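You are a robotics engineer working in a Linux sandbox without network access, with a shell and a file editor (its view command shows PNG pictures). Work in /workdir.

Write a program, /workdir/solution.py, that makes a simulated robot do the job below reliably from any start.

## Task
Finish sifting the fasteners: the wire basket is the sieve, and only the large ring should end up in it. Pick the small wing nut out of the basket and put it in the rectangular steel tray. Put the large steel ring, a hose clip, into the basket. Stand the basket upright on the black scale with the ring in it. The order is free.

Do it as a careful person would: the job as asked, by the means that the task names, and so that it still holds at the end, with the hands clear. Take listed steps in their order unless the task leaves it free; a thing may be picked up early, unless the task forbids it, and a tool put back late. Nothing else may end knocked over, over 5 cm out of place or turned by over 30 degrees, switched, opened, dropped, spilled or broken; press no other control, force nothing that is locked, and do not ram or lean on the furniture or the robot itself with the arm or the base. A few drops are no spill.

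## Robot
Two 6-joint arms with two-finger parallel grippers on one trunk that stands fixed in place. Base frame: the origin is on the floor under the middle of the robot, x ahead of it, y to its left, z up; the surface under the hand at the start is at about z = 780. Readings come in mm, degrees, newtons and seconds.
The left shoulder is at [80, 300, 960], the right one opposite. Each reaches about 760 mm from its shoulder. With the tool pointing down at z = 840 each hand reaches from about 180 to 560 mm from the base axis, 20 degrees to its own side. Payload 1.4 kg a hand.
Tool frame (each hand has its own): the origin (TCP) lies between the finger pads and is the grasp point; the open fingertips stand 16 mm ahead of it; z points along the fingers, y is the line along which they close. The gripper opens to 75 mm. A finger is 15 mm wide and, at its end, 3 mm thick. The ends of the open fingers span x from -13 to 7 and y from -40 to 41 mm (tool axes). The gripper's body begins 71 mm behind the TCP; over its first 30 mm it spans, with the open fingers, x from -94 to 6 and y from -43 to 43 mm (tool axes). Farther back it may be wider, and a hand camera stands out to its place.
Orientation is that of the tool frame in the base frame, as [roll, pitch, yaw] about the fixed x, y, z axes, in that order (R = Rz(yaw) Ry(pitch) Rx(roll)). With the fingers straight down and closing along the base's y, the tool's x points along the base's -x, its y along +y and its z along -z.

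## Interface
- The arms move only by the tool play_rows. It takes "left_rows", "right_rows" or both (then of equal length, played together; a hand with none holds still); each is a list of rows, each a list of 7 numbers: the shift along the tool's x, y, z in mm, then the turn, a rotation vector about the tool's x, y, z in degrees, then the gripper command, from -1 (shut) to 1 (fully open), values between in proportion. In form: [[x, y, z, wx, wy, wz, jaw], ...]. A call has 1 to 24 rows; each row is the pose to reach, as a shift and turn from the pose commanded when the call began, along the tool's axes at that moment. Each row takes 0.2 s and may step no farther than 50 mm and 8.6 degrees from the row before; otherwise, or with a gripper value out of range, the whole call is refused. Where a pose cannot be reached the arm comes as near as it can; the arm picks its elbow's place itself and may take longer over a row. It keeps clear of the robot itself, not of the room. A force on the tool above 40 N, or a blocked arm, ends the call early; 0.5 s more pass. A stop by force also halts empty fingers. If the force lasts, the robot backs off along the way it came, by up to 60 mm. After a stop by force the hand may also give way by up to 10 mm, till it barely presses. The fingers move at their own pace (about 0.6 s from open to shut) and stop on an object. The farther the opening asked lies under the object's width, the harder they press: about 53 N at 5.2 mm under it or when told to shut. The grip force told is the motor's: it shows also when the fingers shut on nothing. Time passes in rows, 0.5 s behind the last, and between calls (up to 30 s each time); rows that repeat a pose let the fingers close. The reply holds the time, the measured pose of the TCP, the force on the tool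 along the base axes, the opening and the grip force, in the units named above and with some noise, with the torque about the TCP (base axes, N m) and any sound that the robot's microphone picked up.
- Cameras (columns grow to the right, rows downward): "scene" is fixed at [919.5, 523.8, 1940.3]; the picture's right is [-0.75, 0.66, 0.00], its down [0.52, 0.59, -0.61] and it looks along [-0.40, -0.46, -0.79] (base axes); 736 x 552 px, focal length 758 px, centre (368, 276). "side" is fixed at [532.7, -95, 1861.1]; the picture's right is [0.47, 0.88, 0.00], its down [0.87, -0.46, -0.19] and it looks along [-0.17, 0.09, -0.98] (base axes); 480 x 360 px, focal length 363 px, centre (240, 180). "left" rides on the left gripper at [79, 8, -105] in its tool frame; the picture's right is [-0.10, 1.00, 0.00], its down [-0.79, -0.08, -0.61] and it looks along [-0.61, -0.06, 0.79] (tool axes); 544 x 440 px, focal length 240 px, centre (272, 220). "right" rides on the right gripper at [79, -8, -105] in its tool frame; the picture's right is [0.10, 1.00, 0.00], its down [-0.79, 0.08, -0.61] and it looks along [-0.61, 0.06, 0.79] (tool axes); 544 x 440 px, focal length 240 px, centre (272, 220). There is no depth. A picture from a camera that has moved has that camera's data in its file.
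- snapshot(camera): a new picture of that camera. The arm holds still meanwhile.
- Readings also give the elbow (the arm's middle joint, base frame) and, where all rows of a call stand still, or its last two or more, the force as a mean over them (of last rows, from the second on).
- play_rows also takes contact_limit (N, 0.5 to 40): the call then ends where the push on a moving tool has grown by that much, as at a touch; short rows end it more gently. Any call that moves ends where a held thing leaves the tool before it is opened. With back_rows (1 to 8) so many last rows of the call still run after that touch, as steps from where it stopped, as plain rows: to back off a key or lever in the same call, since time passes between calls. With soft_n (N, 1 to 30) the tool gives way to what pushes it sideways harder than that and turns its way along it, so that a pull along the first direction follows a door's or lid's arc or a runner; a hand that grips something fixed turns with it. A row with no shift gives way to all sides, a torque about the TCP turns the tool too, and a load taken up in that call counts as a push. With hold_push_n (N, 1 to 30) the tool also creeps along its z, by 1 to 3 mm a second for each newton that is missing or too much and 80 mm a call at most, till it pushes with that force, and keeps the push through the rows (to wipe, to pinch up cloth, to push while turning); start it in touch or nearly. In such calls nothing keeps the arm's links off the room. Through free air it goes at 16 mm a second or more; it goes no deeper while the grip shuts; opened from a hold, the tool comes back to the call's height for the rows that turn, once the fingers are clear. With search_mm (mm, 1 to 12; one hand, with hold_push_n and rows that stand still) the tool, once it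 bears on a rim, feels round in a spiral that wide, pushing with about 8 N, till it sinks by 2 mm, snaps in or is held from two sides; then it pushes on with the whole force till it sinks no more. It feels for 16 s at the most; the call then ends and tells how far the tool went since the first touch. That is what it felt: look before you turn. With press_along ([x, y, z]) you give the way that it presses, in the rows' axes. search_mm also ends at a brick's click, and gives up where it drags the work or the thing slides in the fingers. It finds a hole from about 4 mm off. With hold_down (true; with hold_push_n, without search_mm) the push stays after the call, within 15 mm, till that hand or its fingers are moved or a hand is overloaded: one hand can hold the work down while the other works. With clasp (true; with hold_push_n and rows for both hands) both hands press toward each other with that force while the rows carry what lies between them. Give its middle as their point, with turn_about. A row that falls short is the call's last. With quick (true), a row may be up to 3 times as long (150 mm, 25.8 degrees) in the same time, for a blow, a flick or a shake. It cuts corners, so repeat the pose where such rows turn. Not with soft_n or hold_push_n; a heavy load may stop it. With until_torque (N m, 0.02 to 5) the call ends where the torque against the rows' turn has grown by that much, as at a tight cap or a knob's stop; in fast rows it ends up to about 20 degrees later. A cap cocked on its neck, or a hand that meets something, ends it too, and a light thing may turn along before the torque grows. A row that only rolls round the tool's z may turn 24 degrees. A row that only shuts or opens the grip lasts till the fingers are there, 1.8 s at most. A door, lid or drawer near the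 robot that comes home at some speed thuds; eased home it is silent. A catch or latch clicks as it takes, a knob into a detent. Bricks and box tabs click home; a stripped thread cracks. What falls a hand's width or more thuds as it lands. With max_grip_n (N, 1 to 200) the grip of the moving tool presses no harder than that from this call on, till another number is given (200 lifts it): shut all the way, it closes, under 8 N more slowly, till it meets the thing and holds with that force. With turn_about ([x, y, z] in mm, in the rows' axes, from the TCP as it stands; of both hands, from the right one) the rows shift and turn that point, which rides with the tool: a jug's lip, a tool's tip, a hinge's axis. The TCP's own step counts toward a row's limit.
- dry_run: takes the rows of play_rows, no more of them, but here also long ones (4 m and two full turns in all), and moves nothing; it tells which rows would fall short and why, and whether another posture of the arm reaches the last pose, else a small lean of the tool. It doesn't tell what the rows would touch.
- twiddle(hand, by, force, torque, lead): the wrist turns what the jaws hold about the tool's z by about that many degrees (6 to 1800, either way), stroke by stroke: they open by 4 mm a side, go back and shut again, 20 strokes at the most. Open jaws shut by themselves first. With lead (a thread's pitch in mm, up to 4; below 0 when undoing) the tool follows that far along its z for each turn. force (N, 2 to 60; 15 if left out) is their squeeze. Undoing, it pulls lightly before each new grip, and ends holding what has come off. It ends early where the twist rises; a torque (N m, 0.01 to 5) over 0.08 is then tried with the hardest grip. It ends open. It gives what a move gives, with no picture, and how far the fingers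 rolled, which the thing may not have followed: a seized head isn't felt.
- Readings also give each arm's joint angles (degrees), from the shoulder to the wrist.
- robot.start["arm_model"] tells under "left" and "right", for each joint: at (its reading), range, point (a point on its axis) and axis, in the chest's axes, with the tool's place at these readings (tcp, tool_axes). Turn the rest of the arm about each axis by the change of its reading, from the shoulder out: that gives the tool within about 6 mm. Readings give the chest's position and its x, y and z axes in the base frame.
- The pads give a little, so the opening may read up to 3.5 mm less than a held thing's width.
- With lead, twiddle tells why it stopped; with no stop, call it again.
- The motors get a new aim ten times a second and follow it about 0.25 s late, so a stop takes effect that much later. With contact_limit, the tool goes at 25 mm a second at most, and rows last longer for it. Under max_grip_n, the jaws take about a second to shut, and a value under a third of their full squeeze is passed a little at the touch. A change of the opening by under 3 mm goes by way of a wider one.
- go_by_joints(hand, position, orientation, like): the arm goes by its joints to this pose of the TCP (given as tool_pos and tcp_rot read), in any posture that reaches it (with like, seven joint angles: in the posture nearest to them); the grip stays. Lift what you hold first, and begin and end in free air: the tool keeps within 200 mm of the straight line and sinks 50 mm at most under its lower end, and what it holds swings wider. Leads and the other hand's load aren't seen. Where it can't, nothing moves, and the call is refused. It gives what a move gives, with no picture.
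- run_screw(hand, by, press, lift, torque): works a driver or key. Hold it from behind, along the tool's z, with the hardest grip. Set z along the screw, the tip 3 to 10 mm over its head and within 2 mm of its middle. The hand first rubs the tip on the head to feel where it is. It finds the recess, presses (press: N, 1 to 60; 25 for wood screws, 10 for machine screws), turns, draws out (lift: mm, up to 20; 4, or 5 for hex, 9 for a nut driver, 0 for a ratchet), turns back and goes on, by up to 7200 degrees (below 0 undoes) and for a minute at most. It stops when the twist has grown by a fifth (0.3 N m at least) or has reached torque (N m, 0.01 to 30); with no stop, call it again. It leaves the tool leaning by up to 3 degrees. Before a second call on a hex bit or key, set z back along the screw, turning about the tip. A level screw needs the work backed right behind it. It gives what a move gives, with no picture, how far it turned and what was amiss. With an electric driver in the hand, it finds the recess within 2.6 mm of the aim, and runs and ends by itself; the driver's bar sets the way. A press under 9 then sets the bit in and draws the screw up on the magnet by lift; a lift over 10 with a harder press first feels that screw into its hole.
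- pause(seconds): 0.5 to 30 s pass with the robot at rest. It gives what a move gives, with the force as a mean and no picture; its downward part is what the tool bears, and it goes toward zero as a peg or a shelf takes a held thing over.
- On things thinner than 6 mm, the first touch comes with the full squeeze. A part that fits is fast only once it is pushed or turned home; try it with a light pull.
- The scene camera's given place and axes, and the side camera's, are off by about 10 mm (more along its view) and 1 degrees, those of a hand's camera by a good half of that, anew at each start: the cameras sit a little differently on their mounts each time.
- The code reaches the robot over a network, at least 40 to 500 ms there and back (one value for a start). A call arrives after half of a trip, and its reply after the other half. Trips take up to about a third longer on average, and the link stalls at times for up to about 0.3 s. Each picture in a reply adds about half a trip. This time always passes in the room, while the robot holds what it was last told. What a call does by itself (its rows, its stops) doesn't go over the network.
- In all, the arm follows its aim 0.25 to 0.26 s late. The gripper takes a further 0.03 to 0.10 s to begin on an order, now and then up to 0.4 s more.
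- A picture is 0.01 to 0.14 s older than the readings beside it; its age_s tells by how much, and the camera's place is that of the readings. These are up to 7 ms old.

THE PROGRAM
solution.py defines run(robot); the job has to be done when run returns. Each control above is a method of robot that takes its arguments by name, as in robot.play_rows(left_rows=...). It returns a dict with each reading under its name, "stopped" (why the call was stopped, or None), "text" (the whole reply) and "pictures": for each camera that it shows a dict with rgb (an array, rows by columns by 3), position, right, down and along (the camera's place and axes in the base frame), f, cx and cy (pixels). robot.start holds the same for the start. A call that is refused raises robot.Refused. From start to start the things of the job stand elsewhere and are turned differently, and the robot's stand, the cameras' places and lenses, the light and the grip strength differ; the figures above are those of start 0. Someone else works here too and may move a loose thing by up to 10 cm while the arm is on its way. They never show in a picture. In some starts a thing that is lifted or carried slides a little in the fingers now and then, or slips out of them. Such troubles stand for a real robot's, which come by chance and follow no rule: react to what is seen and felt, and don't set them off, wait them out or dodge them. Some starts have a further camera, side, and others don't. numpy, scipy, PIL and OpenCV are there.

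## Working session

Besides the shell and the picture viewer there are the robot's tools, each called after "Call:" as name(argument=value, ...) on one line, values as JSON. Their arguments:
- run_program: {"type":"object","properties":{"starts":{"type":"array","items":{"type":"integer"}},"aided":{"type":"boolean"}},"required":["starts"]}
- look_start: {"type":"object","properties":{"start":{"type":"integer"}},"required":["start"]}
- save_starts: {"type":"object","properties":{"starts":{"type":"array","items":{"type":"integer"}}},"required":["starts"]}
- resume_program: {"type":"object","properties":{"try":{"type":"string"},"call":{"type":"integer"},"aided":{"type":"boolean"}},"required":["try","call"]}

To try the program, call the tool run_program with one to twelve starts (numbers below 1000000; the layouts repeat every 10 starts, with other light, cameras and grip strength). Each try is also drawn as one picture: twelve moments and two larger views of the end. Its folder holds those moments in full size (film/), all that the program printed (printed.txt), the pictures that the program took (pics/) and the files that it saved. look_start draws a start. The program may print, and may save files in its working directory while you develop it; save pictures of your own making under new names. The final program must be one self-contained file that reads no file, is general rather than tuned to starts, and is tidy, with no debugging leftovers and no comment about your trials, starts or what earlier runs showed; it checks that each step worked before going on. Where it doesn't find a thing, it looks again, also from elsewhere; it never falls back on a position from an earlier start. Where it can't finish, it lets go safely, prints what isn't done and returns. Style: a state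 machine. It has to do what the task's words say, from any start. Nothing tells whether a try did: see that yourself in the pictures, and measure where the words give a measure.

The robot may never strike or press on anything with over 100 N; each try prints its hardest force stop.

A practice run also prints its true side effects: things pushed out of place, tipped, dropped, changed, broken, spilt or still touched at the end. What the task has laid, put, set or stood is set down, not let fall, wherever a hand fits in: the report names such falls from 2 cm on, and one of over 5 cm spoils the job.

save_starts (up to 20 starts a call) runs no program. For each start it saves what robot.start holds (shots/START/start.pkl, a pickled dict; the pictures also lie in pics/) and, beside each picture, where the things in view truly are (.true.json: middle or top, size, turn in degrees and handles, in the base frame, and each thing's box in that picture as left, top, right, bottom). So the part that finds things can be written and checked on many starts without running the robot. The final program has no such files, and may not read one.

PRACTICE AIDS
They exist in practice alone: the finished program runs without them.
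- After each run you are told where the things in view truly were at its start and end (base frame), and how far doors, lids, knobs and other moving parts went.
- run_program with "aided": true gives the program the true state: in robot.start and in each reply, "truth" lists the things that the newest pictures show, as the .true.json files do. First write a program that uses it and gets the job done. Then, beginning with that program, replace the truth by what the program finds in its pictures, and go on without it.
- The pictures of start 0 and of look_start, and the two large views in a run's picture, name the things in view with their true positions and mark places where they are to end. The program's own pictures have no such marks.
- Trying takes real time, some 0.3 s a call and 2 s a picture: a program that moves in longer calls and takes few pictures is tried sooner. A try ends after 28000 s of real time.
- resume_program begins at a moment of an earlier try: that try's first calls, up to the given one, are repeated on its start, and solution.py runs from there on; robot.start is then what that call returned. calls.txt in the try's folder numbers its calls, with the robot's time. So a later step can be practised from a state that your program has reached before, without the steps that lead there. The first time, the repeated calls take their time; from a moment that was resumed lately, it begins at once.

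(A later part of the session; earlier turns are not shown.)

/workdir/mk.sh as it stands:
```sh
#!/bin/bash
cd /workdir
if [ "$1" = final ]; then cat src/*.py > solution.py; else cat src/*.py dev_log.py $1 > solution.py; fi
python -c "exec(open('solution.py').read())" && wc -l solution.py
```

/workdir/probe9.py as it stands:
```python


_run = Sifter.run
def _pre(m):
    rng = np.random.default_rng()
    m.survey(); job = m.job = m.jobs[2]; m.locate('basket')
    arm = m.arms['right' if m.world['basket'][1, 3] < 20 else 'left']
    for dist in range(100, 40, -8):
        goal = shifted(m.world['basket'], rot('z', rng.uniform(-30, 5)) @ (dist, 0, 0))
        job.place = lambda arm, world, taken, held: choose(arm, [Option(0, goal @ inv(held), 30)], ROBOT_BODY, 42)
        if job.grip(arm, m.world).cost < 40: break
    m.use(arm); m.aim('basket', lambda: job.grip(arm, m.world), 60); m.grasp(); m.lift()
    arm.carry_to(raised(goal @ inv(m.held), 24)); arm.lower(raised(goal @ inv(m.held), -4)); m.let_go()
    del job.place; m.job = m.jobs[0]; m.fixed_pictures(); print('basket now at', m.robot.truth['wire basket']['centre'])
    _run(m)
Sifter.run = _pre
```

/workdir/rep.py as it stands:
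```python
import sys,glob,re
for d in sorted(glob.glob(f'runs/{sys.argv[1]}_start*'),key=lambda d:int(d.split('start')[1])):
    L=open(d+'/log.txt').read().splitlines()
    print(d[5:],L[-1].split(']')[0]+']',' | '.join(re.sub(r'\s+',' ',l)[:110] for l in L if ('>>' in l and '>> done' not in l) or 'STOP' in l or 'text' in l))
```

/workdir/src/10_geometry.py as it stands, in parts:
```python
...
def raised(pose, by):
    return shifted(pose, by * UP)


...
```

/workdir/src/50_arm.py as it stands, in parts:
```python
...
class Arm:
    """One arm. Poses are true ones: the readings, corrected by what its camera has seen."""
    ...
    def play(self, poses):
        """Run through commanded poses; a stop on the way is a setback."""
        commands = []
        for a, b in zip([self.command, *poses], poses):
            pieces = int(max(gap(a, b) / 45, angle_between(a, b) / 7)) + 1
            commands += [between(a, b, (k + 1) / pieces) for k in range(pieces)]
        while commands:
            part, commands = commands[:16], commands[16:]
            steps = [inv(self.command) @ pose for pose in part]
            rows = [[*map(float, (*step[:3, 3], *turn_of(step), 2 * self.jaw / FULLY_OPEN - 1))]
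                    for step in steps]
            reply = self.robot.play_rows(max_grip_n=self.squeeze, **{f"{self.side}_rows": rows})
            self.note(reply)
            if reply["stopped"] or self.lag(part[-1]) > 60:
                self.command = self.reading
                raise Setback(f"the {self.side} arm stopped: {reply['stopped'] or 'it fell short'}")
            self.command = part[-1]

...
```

Call:
run_program(starts=[8,19,18,28,29], aided=true)

```text
start 8: the program ran to its end; ended at 263 s after 213 calls; force stops 0; side effects: none; picture: runs/027_start8/film.png
truly, at the start (base frame, mm): wing nut middle [500.0, -50.0, 798.0], turned -90.0 degrees; drain tray middle [442.0, -304.0, 791.0], turned -1.0 degrees; hose clip middle [391.0, -117.0, 786.0], turned 132.0 degrees; wire basket middle [500.0, -50.0, 811.0], turned -90.0 degrees; parts scale pan top [538.0, 170.0, 798.0], turned -90.0 degrees; parts scale tare button middle [434.0, 115.0, 799.0], slid to -0.0 (shut 0.0, open 2.0); parts scale middle [520.0, 170.0, 789.0], turned -90.0 degrees
truly, at the end (base frame, mm): wing nut middle [439.0, -305.0, 794.0], turned -105.0 degrees; drain tray middle [442.0, -304.0, 791.0], turned -1.0 degrees; hose clip middle [515.0, 165.0, 812.0], turned 118.0 degrees; wire basket middle [538.0, 166.0, 829.0], turned -91.0 degrees; parts scale pan top [538.0, 170.0, 798.0], turned -90.0 degrees; parts scale tare button middle [434.0, 115.0, 799.0], slid to -0.0 (shut 0.0, open 2.0); parts scale middle [520.0, 170.0, 789.0], turned -90.0 degrees
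truly, parts that move: parts scale tare button slides from 0 (shut) to 2 (open) mm: -0 at the start, -0 to -0 on the way, -0 at the end; vice jaw slides from 0 (shut) to 80 (open) mm: 0 at the start, 0 to 0 on the way, 0 at the end; vice screw bar turns from 0 (shut) to 200 (open) degrees: 0 at the start, 0 to 0 on the way, 0 at the end
[57] basket now at [595.0, -87.0, 811.0]
[152] lift: the left arm stopped: it fell short
[160] recover: the left arm stopped: it fell short
[213] done: the wing nut in the tray
[213] done: the ring in the basket
[213] done: the basket upright on the scale
calls 213 views 42 t 263 cpu 32

start 19: the program crashed; ended at 64 s after 42 calls; force stops 0; side effects: basket is still touched; picture: runs/027_start19/film.png
truly, at the start (base frame, mm): wing nut middle [500.0, -50.0, 798.0], turned -90.0 degrees; drain tray middle [454.0, -299.0, 791.0], turned 89.0 degrees; hose clip middle [381.0, -92.0, 786.0], turned -75.0 degrees; wire basket middle [500.0, -50.0, 811.0], turned -90.0 degrees; parts scale pan top [538.0, 170.0, 798.0], turned -90.0 degrees; parts scale tare button middle [434.0, 115.0, 799.0], slid to -0.0 (shut 0.0, open 2.0); parts scale middle [520.0, 170.0, 789.0], turned -90.0 degrees
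truly, at the end (base frame, mm): wing nut middle [604.0, -50.0, 800.0], turned -89.0 degrees; drain tray middle [454.0, -299.0, 791.0], turned 89.0 degrees; hose clip middle [381.0, -92.0, 786.0], turned -75.0 degrees; wire basket middle [604.0, -55.0, 816.0], turned -91.0 degrees; parts scale pan top [538.0, 170.0, 798.0], turned -90.0 degrees; parts scale tare button middle [434.0, 115.0, 799.0], slid to -0.0 (shut 0.0, open 2.0); parts scale middle [520.0, 170.0, 789.0], turned -90.0 degrees; largest gear middle [875.0, 110.0, 786.0], turned -80.0 degrees; smallest gear middle [880.0, 106.0, 825.0], turned -62.0 degrees; small gear middle [880.0, 106.0, 812.0], turned -85.0 degrees; large gear middle [881.0, 109.0, 799.0], turned -40.0 degrees; cylinder barrel middle [921.0, -164.0, 843.0], turned -90.0 degrees; rusty flat bar middle [868.0, -291.0, 785.0], turned -152.0 degrees; pale bristled brush middle [893.0, -324.0, 841.0], turned 54.0 degrees
truly, parts that move: parts scale tare button slides from 0 (shut) to 2 (open) mm: -0 at the start, -0 to -0 on the way, -0 at the end; vice screw bar turns from 0 (shut) to 200 (open) degrees: 0 at the start, 0 to 0 on the way, 0 at the end
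calls 42 views 11 t 64 cpu 8
Traceback (most recent call last):
  File "solution.py", line 1491, in run
    try: _S['m'] = Sifter(robot); _S['m'].run()
                                  ~~~~~~~~~~~^^
  File "solution.py", line 1507, in _pre
    arm.carry_to(raised(goal @ inv(m.held), 24)); arm.lower(raised(goal @ inv(m.held), -4)); m.let_go()
    ~~~~~~~~~~~~^^^^^^^^^^^^^^^^^^^^^^^^^^^^^^^^
  File "solution.py", line 749, in carry_to
    self.glide(goal)
    ~~~~~~~~~~^^^^^^
  File "solution.py", line 1466, in new
    r = old(self, *a, **k)
  File "solution.py", line 738, in glide
    self.nudge(goal, step)
    ~~~~~~~~~~^^^^^^^^^^^^
  File "solution.py", line 734, in nudge
    self.play([shifted(pose, (self.command - self.reading)[:3, 3]) for pose in leg])
    ~~~~~~~~~^^^^^^^^^^^^^^^^^^^^^^^^^^^^^^^^^^^^^^^^^^^^^^^^^^^^^^^^^^^^^^^^^^^^^^^
  File "solution.py", line 1466, in new
    r = old(self, *a, **k)
  File "solution.py", line 699, in play
    raise Setback(f"the {self.side} arm stopped: {reply['stopped'] or 'it fell short'}")
<run_path>.Setback: the right arm stopped: it fell short

start 18: the program ran to its end; ended at 278 s after 210 calls; force stops 0; side effects: none; picture: runs/027_start18/film.png
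truly, at the start (base frame, mm): wing nut middle [500.0, -50.0, 798.0], turned -90.0 degrees; drain tray middle [442.0, -304.0, 791.0], turned -1.0 degrees; hose clip middle [391.0, -117.0, 786.0], turned 132.0 degrees; wire basket middle [500.0, -50.0, 811.0], turned -90.0 degrees; parts scale pan top [538.0, 170.0, 798.0], turned -90.0 degrees; parts scale tare button middle [434.0, 115.0, 799.0], slid to -0.0 (shut 0.0, open 2.0); parts scale middle [520.0, 170.0, 789.0], turned -90.0 degrees
truly, at the end (base frame, mm): wing nut middle [442.0, -308.0, 794.0], turned -137.0 degrees; drain tray middle [442.0, -304.0, 791.0], turned -1.0 degrees; hose clip middle [547.0, 169.0, 812.0], turned 146.0 degrees; wire basket middle [541.0, 172.0, 829.0], turned -89.0 degrees; parts scale pan top [538.0, 170.0, 798.0], turned -90.0 degrees; parts scale tare button middle [434.0, 115.0, 799.0], slid to -0.0 (shut 0.0, open 2.0); parts scale middle [520.0, 170.0, 789.0], turned -90.0 degrees
truly, parts that move: parts scale tare button slides from 0 (shut) to 2 (open) mm: -0 at the start, -0 to -0 on the way, -0 at the end; vice jaw slides from 0 (shut) to 80 (open) mm: 0 at the start, 0 to 0 on the way, 0 at the end; vice screw bar turns from 0 (shut) to 200 (open) degrees: 0 at the start, 0 to 0 on the way, 0 at the end
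[54] basket now at [598.0, -75.0, 811.0]
[210] done: the wing nut in the tray
[210] done: the ring in the basket
[210] done: the basket upright on the scale
calls 210 views 46 t 278 cpu 36

start 28: the program ran to its end; ended at 247 s after 185 calls; force stops 0; side effects: none; picture: runs/027_start28/film.png
truly, at the start (base frame, mm): wing nut middle [500.0, -50.0, 798.0], turned -90.0 degrees; drain tray middle [442.0, -304.0, 791.0], turned -1.0 degrees; hose clip middle [391.0, -117.0, 786.0], turned 132.0 degrees; wire basket middle [500.0, -50.0, 811.0], turned -90.0 degrees; parts scale pan top [538.0, 170.0, 798.0], turned -90.0 degrees; parts scale tare button middle [434.0, 115.0, 799.0], slid to -0.0 (shut 0.0, open 2.0); parts scale middle [520.0, 170.0, 789.0], turned -90.0 degrees
truly, at the end (base frame, mm): wing nut middle [440.0, -315.0, 794.0], turned -107.0 degrees; drain tray middle [442.0, -304.0, 791.0], turned -1.0 degrees; hose clip middle [549.0, 174.0, 812.0], turned 117.0 degrees; wire basket middle [535.0, 170.0, 829.0], turned -91.0 degrees; parts scale pan top [538.0, 170.0, 798.0], turned -90.0 degrees; parts scale tare button middle [434.0, 115.0, 799.0], slid to -0.0 (shut 0.0, open 2.0); parts scale middle [520.0, 170.0, 789.0], turned -90.0 degrees; vice jaw middle [319.0, -790.0, 850.0], slid to 0.0 (shut 0.0, open 80.0); vice screw bar middle [245.0, -790.0, 826.0], turned to 0.0 degrees (shut 0.0, open 200.0)
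truly, parts that move: parts scale tare button slides from 0 (shut) to 2 (open) mm: -0 at the start, -0 to -0 on the way, -0 at the end; vice jaw slides from 0 (shut) to 80 (open) mm: 0 at the start, 0 to 0 on the way, 0 at the end; vice screw bar turns from 0 (shut) to 200 (open) degrees: 0 at the start, 0 to 0 on the way, 0 at the end
[52] basket now at [604.0, -57.0, 811.0]
[185] done: the wing nut in the tray
[185] done: the ring in the basket
[185] done: the basket upright on the scale
calls 185 views 38 t 247 cpu 32

start 29: the program crashed; ended at 56 s after 44 calls; force stops 0; side effects: basket is still touched; picture: runs/027_start29/film.png
truly, at the start (base frame, mm): wing nut middle [500.0, -50.0, 798.0], turned -90.0 degrees; drain tray middle [454.0, -299.0, 791.0], turned 89.0 degrees; hose clip middle [381.0, -92.0, 786.0], turned -75.0 degrees; wire basket middle [500.0, -50.0, 811.0], turned -90.0 degrees; parts scale pan top [538.0, 170.0, 798.0], turned -90.0 degrees; parts scale middle [520.0, 170.0, 789.0], turned -90.0 degrees; parts scale tare button middle [434.0, 115.0, 799.0], slid to -0.0 (shut 0.0, open 2.0); sooty piston middle [745.0, 400.0, 819.0], turned -50.0 degrees; top spares chest drawer middle [488.0, 420.0, 537.0], slid to 0.0 (shut 0.0, open 315.0); gudgeon pin middle [740.0, 460.0, 805.0], turned -90.0 degrees
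truly, at the end (base frame, mm): wing nut middle [622.0, -37.0, 848.0], turned -93.0 degrees; drain tray middle [454.0, -299.0, 791.0], turned 89.0 degrees; hose clip middle [381.0, -92.0, 786.0], turned -75.0 degrees; wire basket middle [621.0, -42.0, 863.0], turned -91.0 degrees; parts scale pan top [538.0, 170.0, 798.0], turned -90.0 degrees; parts scale tare button middle [434.0, 115.0, 799.0], slid to -0.0 (shut 0.0, open 2.0); parts scale middle [520.0, 170.0, 789.0], turned -90.0 degrees; smallest gear middle [880.0, 106.0, 825.0], turned -62.0 degrees; small gear middle [880.0, 107.0, 812.0], turned -85.0 degrees; largest gear middle [875.0, 110.0, 786.0], turned -80.0 degrees; large gear middle [881.0, 109.0, 799.0], turned -40.0 degrees; cylinder barrel middle [921.0, -164.0, 843.0], turned -90.0 degrees; rusty flat bar middle [868.0, -290.0, 785.0], turned -152.0 degrees; pale bristled brush middle [893.0, -324.0, 841.0], turned 54.0 degrees
truly, parts that move: parts scale tare button slides from 0 (shut) to 2 (open) mm: -0 at the start, -0 to -0 on the way, -0 at the end; top spares chest drawer slides from 0 (shut) to 315 (open) mm: 0 at the start, 0 to 0 on the way, 0 at the end
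calls 44 views 12 t 56 cpu 8
Traceback (most recent call last):
  File "solution.py", line 1491, in run
    try: _S['m'] = Sifter(robot); _S['m'].run()
                                  ~~~~~~~~~~~^^
  File "solution.py", line 1507, in _pre
    arm.carry_to(raised(goal @ inv(m.held), 24)); arm.lower(raised(goal @ inv(m.held), -4)); m.let_go()
    ~~~~~~~~~~~~^^^^^^^^^^^^^^^^^^^^^^^^^^^^^^^^
  File "solution.py", line 749, in carry_to
    self.glide(goal)
    ~~~~~~~~~~^^^^^^
  File "solution.py", line 1466, in new
    r = old(self, *a, **k)
  File "solution.py", line 738, in glide
    self.nudge(goal, step)
    ~~~~~~~~~~^^^^^^^^^^^^
  File "solution.py", line 734, in nudge
    self.play([shifted(pose, (self.command - self.reading)[:3, 3]) for pose in leg])
    ~~~~~~~~~^^^^^^^^^^^^^^^^^^^^^^^^^^^^^^^^^^^^^^^^^^^^^^^^^^^^^^^^^^^^^^^^^^^^^^^
  File "solution.py", line 1466, in new
    r = old(self, *a, **k)
  File "solution.py", line 699, in play
    raise Setback(f"the {self.side} arm stopped: {reply['stopped'] or 'it fell short'}")
<run_path>.Setback: the right arm stopped: it fell short
```

```bash
cd /workdir && awk '/== grasp:basket/{n++} n==2' runs/027_start8/log.txt | grep -v "see scale\|truth ring" | head -34 | cut -c1-230; tail -12 runs/027_start29/log.txt | grep -v "truth nut" | cut -c1-230; grep -h "jaw 26" runs/027_*/log.txt
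```

```text
[141 173s] == grasp:basket cost 87
[142 174s] lower left -6.0 xy [-0.4  3.1] ang 1.5 lean 41 yaw -101 67.7/-0.2
[144 174s] view#30 left [542.5 -88.6 847.6] open 40.1 drift  2.0 0.0
[144 174s]    see basket 0.57 [ 591.6 -100.8  784.7] yaw 88 tilt 0.7 err [ -2.4 -11.8] tyaw -91.0
[147 178s] lower left 0.4 xy [-0.5 -0.6] ang 0.8 lean 41 yaw -101 64.7/-0.2 45.3/0.1 41.1/0.2
[148 178s]    truth basket [591.0, -88.0, 816.0] -91.0 9
[148 180s] jaw 0 -> 3.4
[148 180s] == lift:basket
[152 185s]    text left hand out of reach, approached as far as the arm can: row 1 (row 1: the arm is stretched; short by 3.0 mm and 0.0 degrees)
[152 185s] >> lift: the left arm stopped: it fell short
[152 185s] == recover:basket
[156 188s] lower left 9.9 xy [ 2.3 -2.8] ang 3.7 lean 41 yaw -99 50.2/-4.9 41.5/-3.2 41.2/-2.4 41.0/-0.3
[157 188s]    truth basket [602.0, -90.0, 811.0] -92.0 0
[157 190s] jaw 30 -> 30.4
[160 193s] >> recover: the left arm stopped: it fell short
[160 193s] == recover:basket
[160 193s] == survey:basket
[160 193s] == inspect:basket
[162 196s] view#31 left [487.7 -27.3 997.3] open 75.0 drift  1.9
[162 196s]    see basket 0.70 [601.8 -95.4 780.6] yaw 88 tilt 0.2 err [-0.2 -5.4] tyaw -92.0
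[164 199s] view#32 left [ 446.4  163.9 1009.7] open 75.0 drift  1.9
[164 199s] == approach:basket
[168 206s] view#33 left [554.7 -86.  883.4] open 45.0 drift  2.8 0.3
[168 206s]    see basket 0.74 [ 599.2 -100.9  783.8] yaw 88 tilt 0.8 err [ -2.8 -10.9] tyaw -92.0
[37 47s] jaw 0 -> 3.3
[37 47s] == lift:basket
[40 51s] glide err [1.3 1.6 6.2] 37.9/-3.6 54.4/-4.5 85.1/-5.8
[41 51s] view#11 right [456.3 -57.  865.8] open 3.3 drift  0.9
[41 51s]    see basket 0.59 [501.4 -52.8 824.8] yaw 89 tilt 4.5 err [ 1.4 -2.8] tyaw -90.0
[44 56s]    text right hand out of reach, approached as far as the arm can: row 1 (row 1: the arm can't take that pose from this posture; short by 7.0 mm and 0.0 degrees)
[124 162s] jaw 26 -> 26.1
[159 203s] jaw 26 -> 25.8
[135 176s] jaw 26 -> 26.2
[127 151s] jaw 26 -> 26.4
```

```bash
cd /workdir && sed -i 's/self.lag(part\[-1\]) > 60/self.lag(part[-1]) > 85/' src/50_arm.py && cp probe9.py probe10.py && cat >> probe10.py <<'E'
_rel = Arm.release
def release(arm, least):
    if _S['m'].job.thing == 'ring' and _S['tag'].startswith('set_down'):
        for k in range(5): arm.play([raised(arm.command, -7)])
    _rel(arm, least)
Arm.release = release
E
./mk.sh probe10.py
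```

```text
1516 solution.py
```

Call:
run_program(starts=[8,19,29], aided=true)

```text
start 8: the program ran to its end; ended at 262 s after 214 calls; force stops 0; side effects: none; picture: runs/028_start8/film.png
truly, at the start (base frame, mm): wing nut middle [500.0, -50.0, 798.0], turned -90.0 degrees; drain tray middle [442.0, -304.0, 791.0], turned -1.0 degrees; hose clip middle [391.0, -117.0, 786.0], turned 132.0 degrees; wire basket middle [500.0, -50.0, 811.0], turned -90.0 degrees; parts scale pan top [538.0, 170.0, 798.0], turned -90.0 degrees; parts scale tare button middle [434.0, 115.0, 799.0], slid to -0.0 (shut 0.0, open 2.0); parts scale middle [520.0, 170.0, 789.0], turned -90.0 degrees
truly, at the end (base frame, mm): wing nut middle [441.0, -301.0, 794.0], turned -104.0 degrees; drain tray middle [442.0, -304.0, 791.0], turned -1.0 degrees; hose clip middle [547.0, 169.0, 812.0], turned 129.0 degrees; wire basket middle [539.0, 167.0, 829.0], turned -91.0 degrees; parts scale pan top [538.0, 170.0, 798.0], turned -90.0 degrees; parts scale tare button middle [434.0, 115.0, 799.0], slid to -0.0 (shut 0.0, open 2.0); parts scale middle [520.0, 170.0, 789.0], turned -90.0 degrees
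truly, parts that move: parts scale tare button slides from 0 (shut) to 2 (open) mm: -0 at the start, -0 to -0 on the way, -0 at the end; vice jaw slides from 0 (shut) to 80 (open) mm: 0 at the start, 0 to 0 on the way, 0 at the end; vice screw bar turns from 0 (shut) to 200 (open) degrees: 0 at the start, 0 to 0 on the way, 0 at the end
[53] basket now at [591.0, -94.0, 811.0]
[214] done: the wing nut in the tray
[214] done: the ring in the basket
[214] done: the basket upright on the scale
calls 214 views 38 t 262 cpu 31

start 19: the program ran to its end; ended at 341 s after 208 calls; force stops 0; side effects: none; picture: runs/028_start19/film.png
truly, at the start (base frame, mm): wing nut middle [500.0, -50.0, 798.0], turned -90.0 degrees; drain tray middle [454.0, -299.0, 791.0], turned 89.0 degrees; hose clip middle [381.0, -92.0, 786.0], turned -75.0 degrees; wire basket middle [500.0, -50.0, 811.0], turned -90.0 degrees; parts scale pan top [538.0, 170.0, 798.0], turned -90.0 degrees; parts scale tare button middle [434.0, 115.0, 799.0], slid to -0.0 (shut 0.0, open 2.0); parts scale middle [520.0, 170.0, 789.0], turned -90.0 degrees
truly, at the end (base frame, mm): wing nut middle [453.0, -302.0, 794.0], turned -102.0 degrees; drain tray middle [454.0, -299.0, 791.0], turned 89.0 degrees; hose clip middle [540.0, 163.0, 812.0], turned -91.0 degrees; wire basket middle [543.0, 166.0, 829.0], turned -90.0 degrees; parts scale pan top [538.0, 170.0, 798.0], turned -90.0 degrees; parts scale tare button middle [434.0, 115.0, 799.0], slid to -0.0 (shut 0.0, open 2.0); parts scale middle [520.0, 170.0, 789.0], turned -90.0 degrees; vice screw bar middle [245.0, -790.0, 826.0], turned to 0.0 degrees (shut 0.0, open 200.0)
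truly, parts that move: parts scale tare button slides from 0 (shut) to 2 (open) mm: -0 at the start, -0 to -0 on the way, -0 at the end; vice screw bar turns from 0 (shut) to 200 (open) degrees: 0 at the start, 0 to 0 on the way, 0 at the end; vice jaw slides from 0 (shut) to 80 (open) mm: 0 at the start, 0 to 0 on the way, 0 at the end
[51] basket now at [589.0, -101.0, 811.0]
[208] done: the wing nut in the tray
[208] done: the ring in the basket
[208] done: the basket upright on the scale
calls 208 views 42 t 340 cpu 43

start 29: the program ran to its end; ended at 295 s after 213 calls; force stops 0; side effects: none; picture: runs/028_start29/film.png
truly, at the start (base frame, mm): wing nut middle [500.0, -50.0, 798.0], turned -90.0 degrees; drain tray middle [454.0, -299.0, 791.0], turned 89.0 degrees; hose clip middle [381.0, -92.0, 786.0], turned -75.0 degrees; wire basket middle [500.0, -50.0, 811.0], turned -90.0 degrees; parts scale pan top [538.0, 170.0, 798.0], turned -90.0 degrees; parts scale middle [520.0, 170.0, 789.0], turned -90.0 degrees; parts scale tare button middle [434.0, 115.0, 799.0], slid to -0.0 (shut 0.0, open 2.0); sooty piston middle [745.0, 400.0, 819.0], turned -50.0 degrees; top spares chest drawer middle [488.0, 420.0, 537.0], slid to 0.0 (shut 0.0, open 315.0); gudgeon pin middle [740.0, 460.0, 805.0], turned -90.0 degrees
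truly, at the end (base frame, mm): wing nut middle [453.0, -306.0, 794.0], turned -88.0 degrees; drain tray middle [454.0, -299.0, 791.0], turned 89.0 degrees; hose clip middle [537.0, 169.0, 812.0], turned -91.0 degrees; wire basket middle [543.0, 163.0, 829.0], turned -91.0 degrees; parts scale pan top [538.0, 170.0, 798.0], turned -90.0 degrees; parts scale tare button middle [434.0, 115.0, 799.0], slid to -0.0 (shut 0.0, open 2.0); parts scale middle [520.0, 170.0, 789.0], turned -90.0 degrees
truly, parts that move: parts scale tare button slides from 0 (shut) to 2 (open) mm: -0 at the start, -0 to -0 on the way, -0 at the end; top spares chest drawer slides from 0 (shut) to 315 (open) mm: 0 at the start, 0 to 0 on the way, 0 at the end; vice jaw slides from 0 (shut) to 80 (open) mm: 0 at the start, 0 to 0 on the way, 0 at the end; vice screw bar turns from 0 (shut) to 200 (open) degrees: 0 at the start, 0 to 0 on the way, 0 at the end
[55] basket now at [595.0, -69.0, 811.0]
[213] done: the wing nut in the tray
[213] done: the ring in the basket
[213] done: the basket upright on the scale
calls 213 views 39 t 295 cpu 35
```

```bash
cd /workdir && python rep.py 028 | cut -c1-500; for d in runs/028_*; do awk '/== set_down:ring/{p=1} /== inspect:ring/{p=0} p&&/jaw|truth|glide/' $d/log.txt | cut -c1-120; echo; done
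```

```text
028_start8 [214 262s] [53 57s] >> basket now at [591.0, -94.0, 811.0]
028_start19 [208 340s] [44 64s] text right hand out of reach, approached as far as the arm can: row 1 (row 1: the arm can't take that | [51 72s] >> basket now at [589.0, -101.0, 811.0]
028_start29 [213 295s] [55 66s] >> basket now at [595.0, -69.0, 811.0]
[127 200s]    truth ring [602.0, -100.0, 796.0] -93.0 11
[127 200s]    truth basket [596.0, -98.0, 811.0] -90.0 0
[128 207s] jaw 26 -> 4.6
[129 208s] jaw 0 -> 3.7
[142 227s] jaw 26 -> 4.6
[143 229s] jaw 0 -> 3.7
[149 234s]    truth ring [593.0, -102.0, 796.0] -94.0 11
[150 235s]    truth ring [587.0, -103.0, 797.0] -94.0 11
[151 236s]    truth ring [584.0, -104.0, 798.0] -94.0 11
[152 238s]    truth ring [584.0, -103.0, 794.0] -94.0 1
[152 239s] jaw 26 -> 25.8
[154 242s] glide err [ 0.2  0.7 -0.8] 62.3/-1.7 104.2/-3.3

[134 180s]    truth ring [604.0, -64.0, 796.0] -93.0 8
[136 187s] jaw 26 -> 16.7
[137 187s]    truth ring [606.0, -66.0, 796.0] -91.0 5
[137 190s] jaw 0 -> 5.2
[148 198s]    truth ring [602.0, -66.0, 796.0] -91.0 5
[150 206s] jaw 26 -> 15.6
[151 206s]    truth ring [598.0, -66.0, 796.0] -91.0 5
[151 208s] jaw 0 -> 4.6
[157 213s]    truth ring [586.0, -70.0, 796.0] -90.0 2
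[160 215s]    truth ring [581.0, -71.0, 801.0] -90.0 2
[161 216s]    truth ring [581.0, -69.0, 794.0] -87.0 0
[161 218s] jaw 26 -> 25.7
[163 220s] glide err [ 0.5 -0.2 -0.6] 62.8/-3.5 104.4/-1.9

[132 156s]    truth ring [612.0, -89.0, 796.0] 128.0 10
[132 156s]    truth basket [601.0, -90.0, 811.0] -90.0 0
[133 163s] jaw 26 -> 4.9
[134 165s] jaw 0 -> 3.8
[147 180s] jaw 26 -> 4.6
[148 181s] jaw 0 -> 3.8
[155 186s]    truth ring [604.0, -91.0, 796.0] 127.0 7
[156 187s]    truth ring [600.0, -92.0, 796.0] 128.0 8
[157 189s] jaw 26 -> 25.8
[159 191s] glide err [-0.9 -0.7 -0.1] 56.8/-2.3 104.9/-2.1
```

```bash
cd /workdir && ./mk.sh final && cp -r src bak/src_029 && cp solution.py bak/final_029.py && awk 'length>100{print FNR": "length}' solution.py; grep -n -i "truth\|open(\|pickle\|trial\|probe\|debug\|sleep" solution.py; grep -n "print(" solution.py; grep -n "#" solution.py | cut -c1-120; sed -n '/    # ---- the grip/,$p' solution.py | head -75
```

```text
1432 solution.py
1188:                print(f"{state.__name__}: {setback}")
1193:            print("done:" if job in self.confirmed else "NOT done:", job.aim)
1255:        print(f"the {name} is nowhere to be seen")
1351:            print(f"neither hand can get at the {job.thing} for now")
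25:# ---------------------------------------------------------------- geometry
26:# Lengths are in mm and angles in degrees; a pose is a 4 x 4 matrix.
101:# ---------------------------------------------------------------- shapes
102:# A shape is a set of points on the lines by which a thing is recognised:
103:# bright wires, edges that are bright on their left, and edges of any kind.
187:# A finger's outline as its own hand's camera sees it; y counts from its pad.
204:# ---------------------------------------------------------------- pictures
386:# ---------------------------------------------------------------- finding things
389:# Poses in which the basket's wires look much the same, so that a fit may get stuck there.
457:# ---------------------------------------------------------------- parts that lie any way up
458:# They mirror their surroundings, so they are recognised by the run of their edges alone.
459:# The nut's frame lies in the middle of its hub, with x along the wings.
461:SPAN, TILE = 24, 22  # half the width of a template, and of the area that it is slid over
463:LEVEL = 13  # a part that seems tilted by less than this lies flat
578:# ---------------------------------------------------------------- arms
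805:# ---------------------------------------------------------------- planning
909:# ---------------------------------------------------------------- what lies where
1038:# ---------------------------------------------------------------- the three transfers
1039:# hover, first_lift, carry_hover: heights before the grasp, after it, and over the target.
1040:# widths: the openings that mean the thing is held. leeway: how far the target may have shifted.
1157:# ---------------------------------------------------------------- the state machine
1195:    # ---- looking
1293:    # ---- the grip
1315:    # ---- states
    # ---- the grip

    def holding(self):
        return self.job.widths[0] < self.arm.opening < self.job.widths[1]

    def let_go(self):
        """Open and rise. A thing that has slipped out is yet to be set down, wherever it fell."""
        arm = self.arm
        if self.held is not None:
            pose = arm.pose @ self.held
            if self.holding():
                self.fallen.discard(self.job)
            else:
                self.fallen.add(self.job)
                pose[2, 3] = BENCH
            self.world.move(self.job.thing, pose)
            self.held = None
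        if arm.jaw == 0:
            arm.release(self.job.release)
        arm.rise_to(BENCH + 105)
        arm.jaw = FULLY_OPEN

    # ---- states

    def survey(self):
        """Look once at everything that a hand must keep clear of."""
        self.use(self.arm)
        while self.to_survey:
            self.locate(self.to_survey.pop(0))
        return self.inspect

    def next_job(self):
        if len(self.confirmed | self.abandoned) == len(self.jobs):
            return self.withdraw
        self.job = next(job for job in self.rota if job not in self.confirmed | self.abandoned)
        return self.inspect

    def inspect(self):
        """See where the job's thing and its target are, if possible in one picture."""
        job = self.job
        view = self.locate(job.thing)
        found = view and (self.world.update_from(view, job.target) or self.locate(job.target))
        self.tries[job] += 0 if found else 3
        spent = self.tries[job] >= MAX_TRIES
        if found and job.done(self.world) and (spent or job not in self.fallen):
            self.confirmed.add(job)
        elif spent:
            self.abandoned.add(job)
        elif found:
            return self.approach
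        return self.next_job

    def approach(self):
        """Bring the handier arm over the thing; one that is hemmed in waits for the other jobs."""
        job = self.job
        costs = {arm: job.grip(arm, self.world).cost + 5 * (arm is not self.arm)
                 for arm in self.arms.values()}
        if min(costs.values()) == np.inf:
            print(f"neither hand can get at the {job.thing} for now")
            self.tries[job] += 2
            return self.next_job
        self.use(min(costs, key=costs.get))
        self.aim(job.thing, lambda: job.grip(self.arm, self.world), job.hover)
        return self.grasp

    def grasp(self):
        """Go down, with a last look on the way, and feel that the fingers hold the thing."""
        job, arm = self.job, self.arm
        self.confirmed.clear()
        arm.lower(raised(self.plan.pose, 0.55 * job.hover), 6)
        if self.has_moved(job.thing, 8 + 5 * self.tries[job]):
            raise Setback(f"the {job.thing} has moved")
        if arm.lower(self.plan.pose) > 6:
            raise Setback("the fingers met something on their way down")
        arm.squeeze = job.squeeze
```

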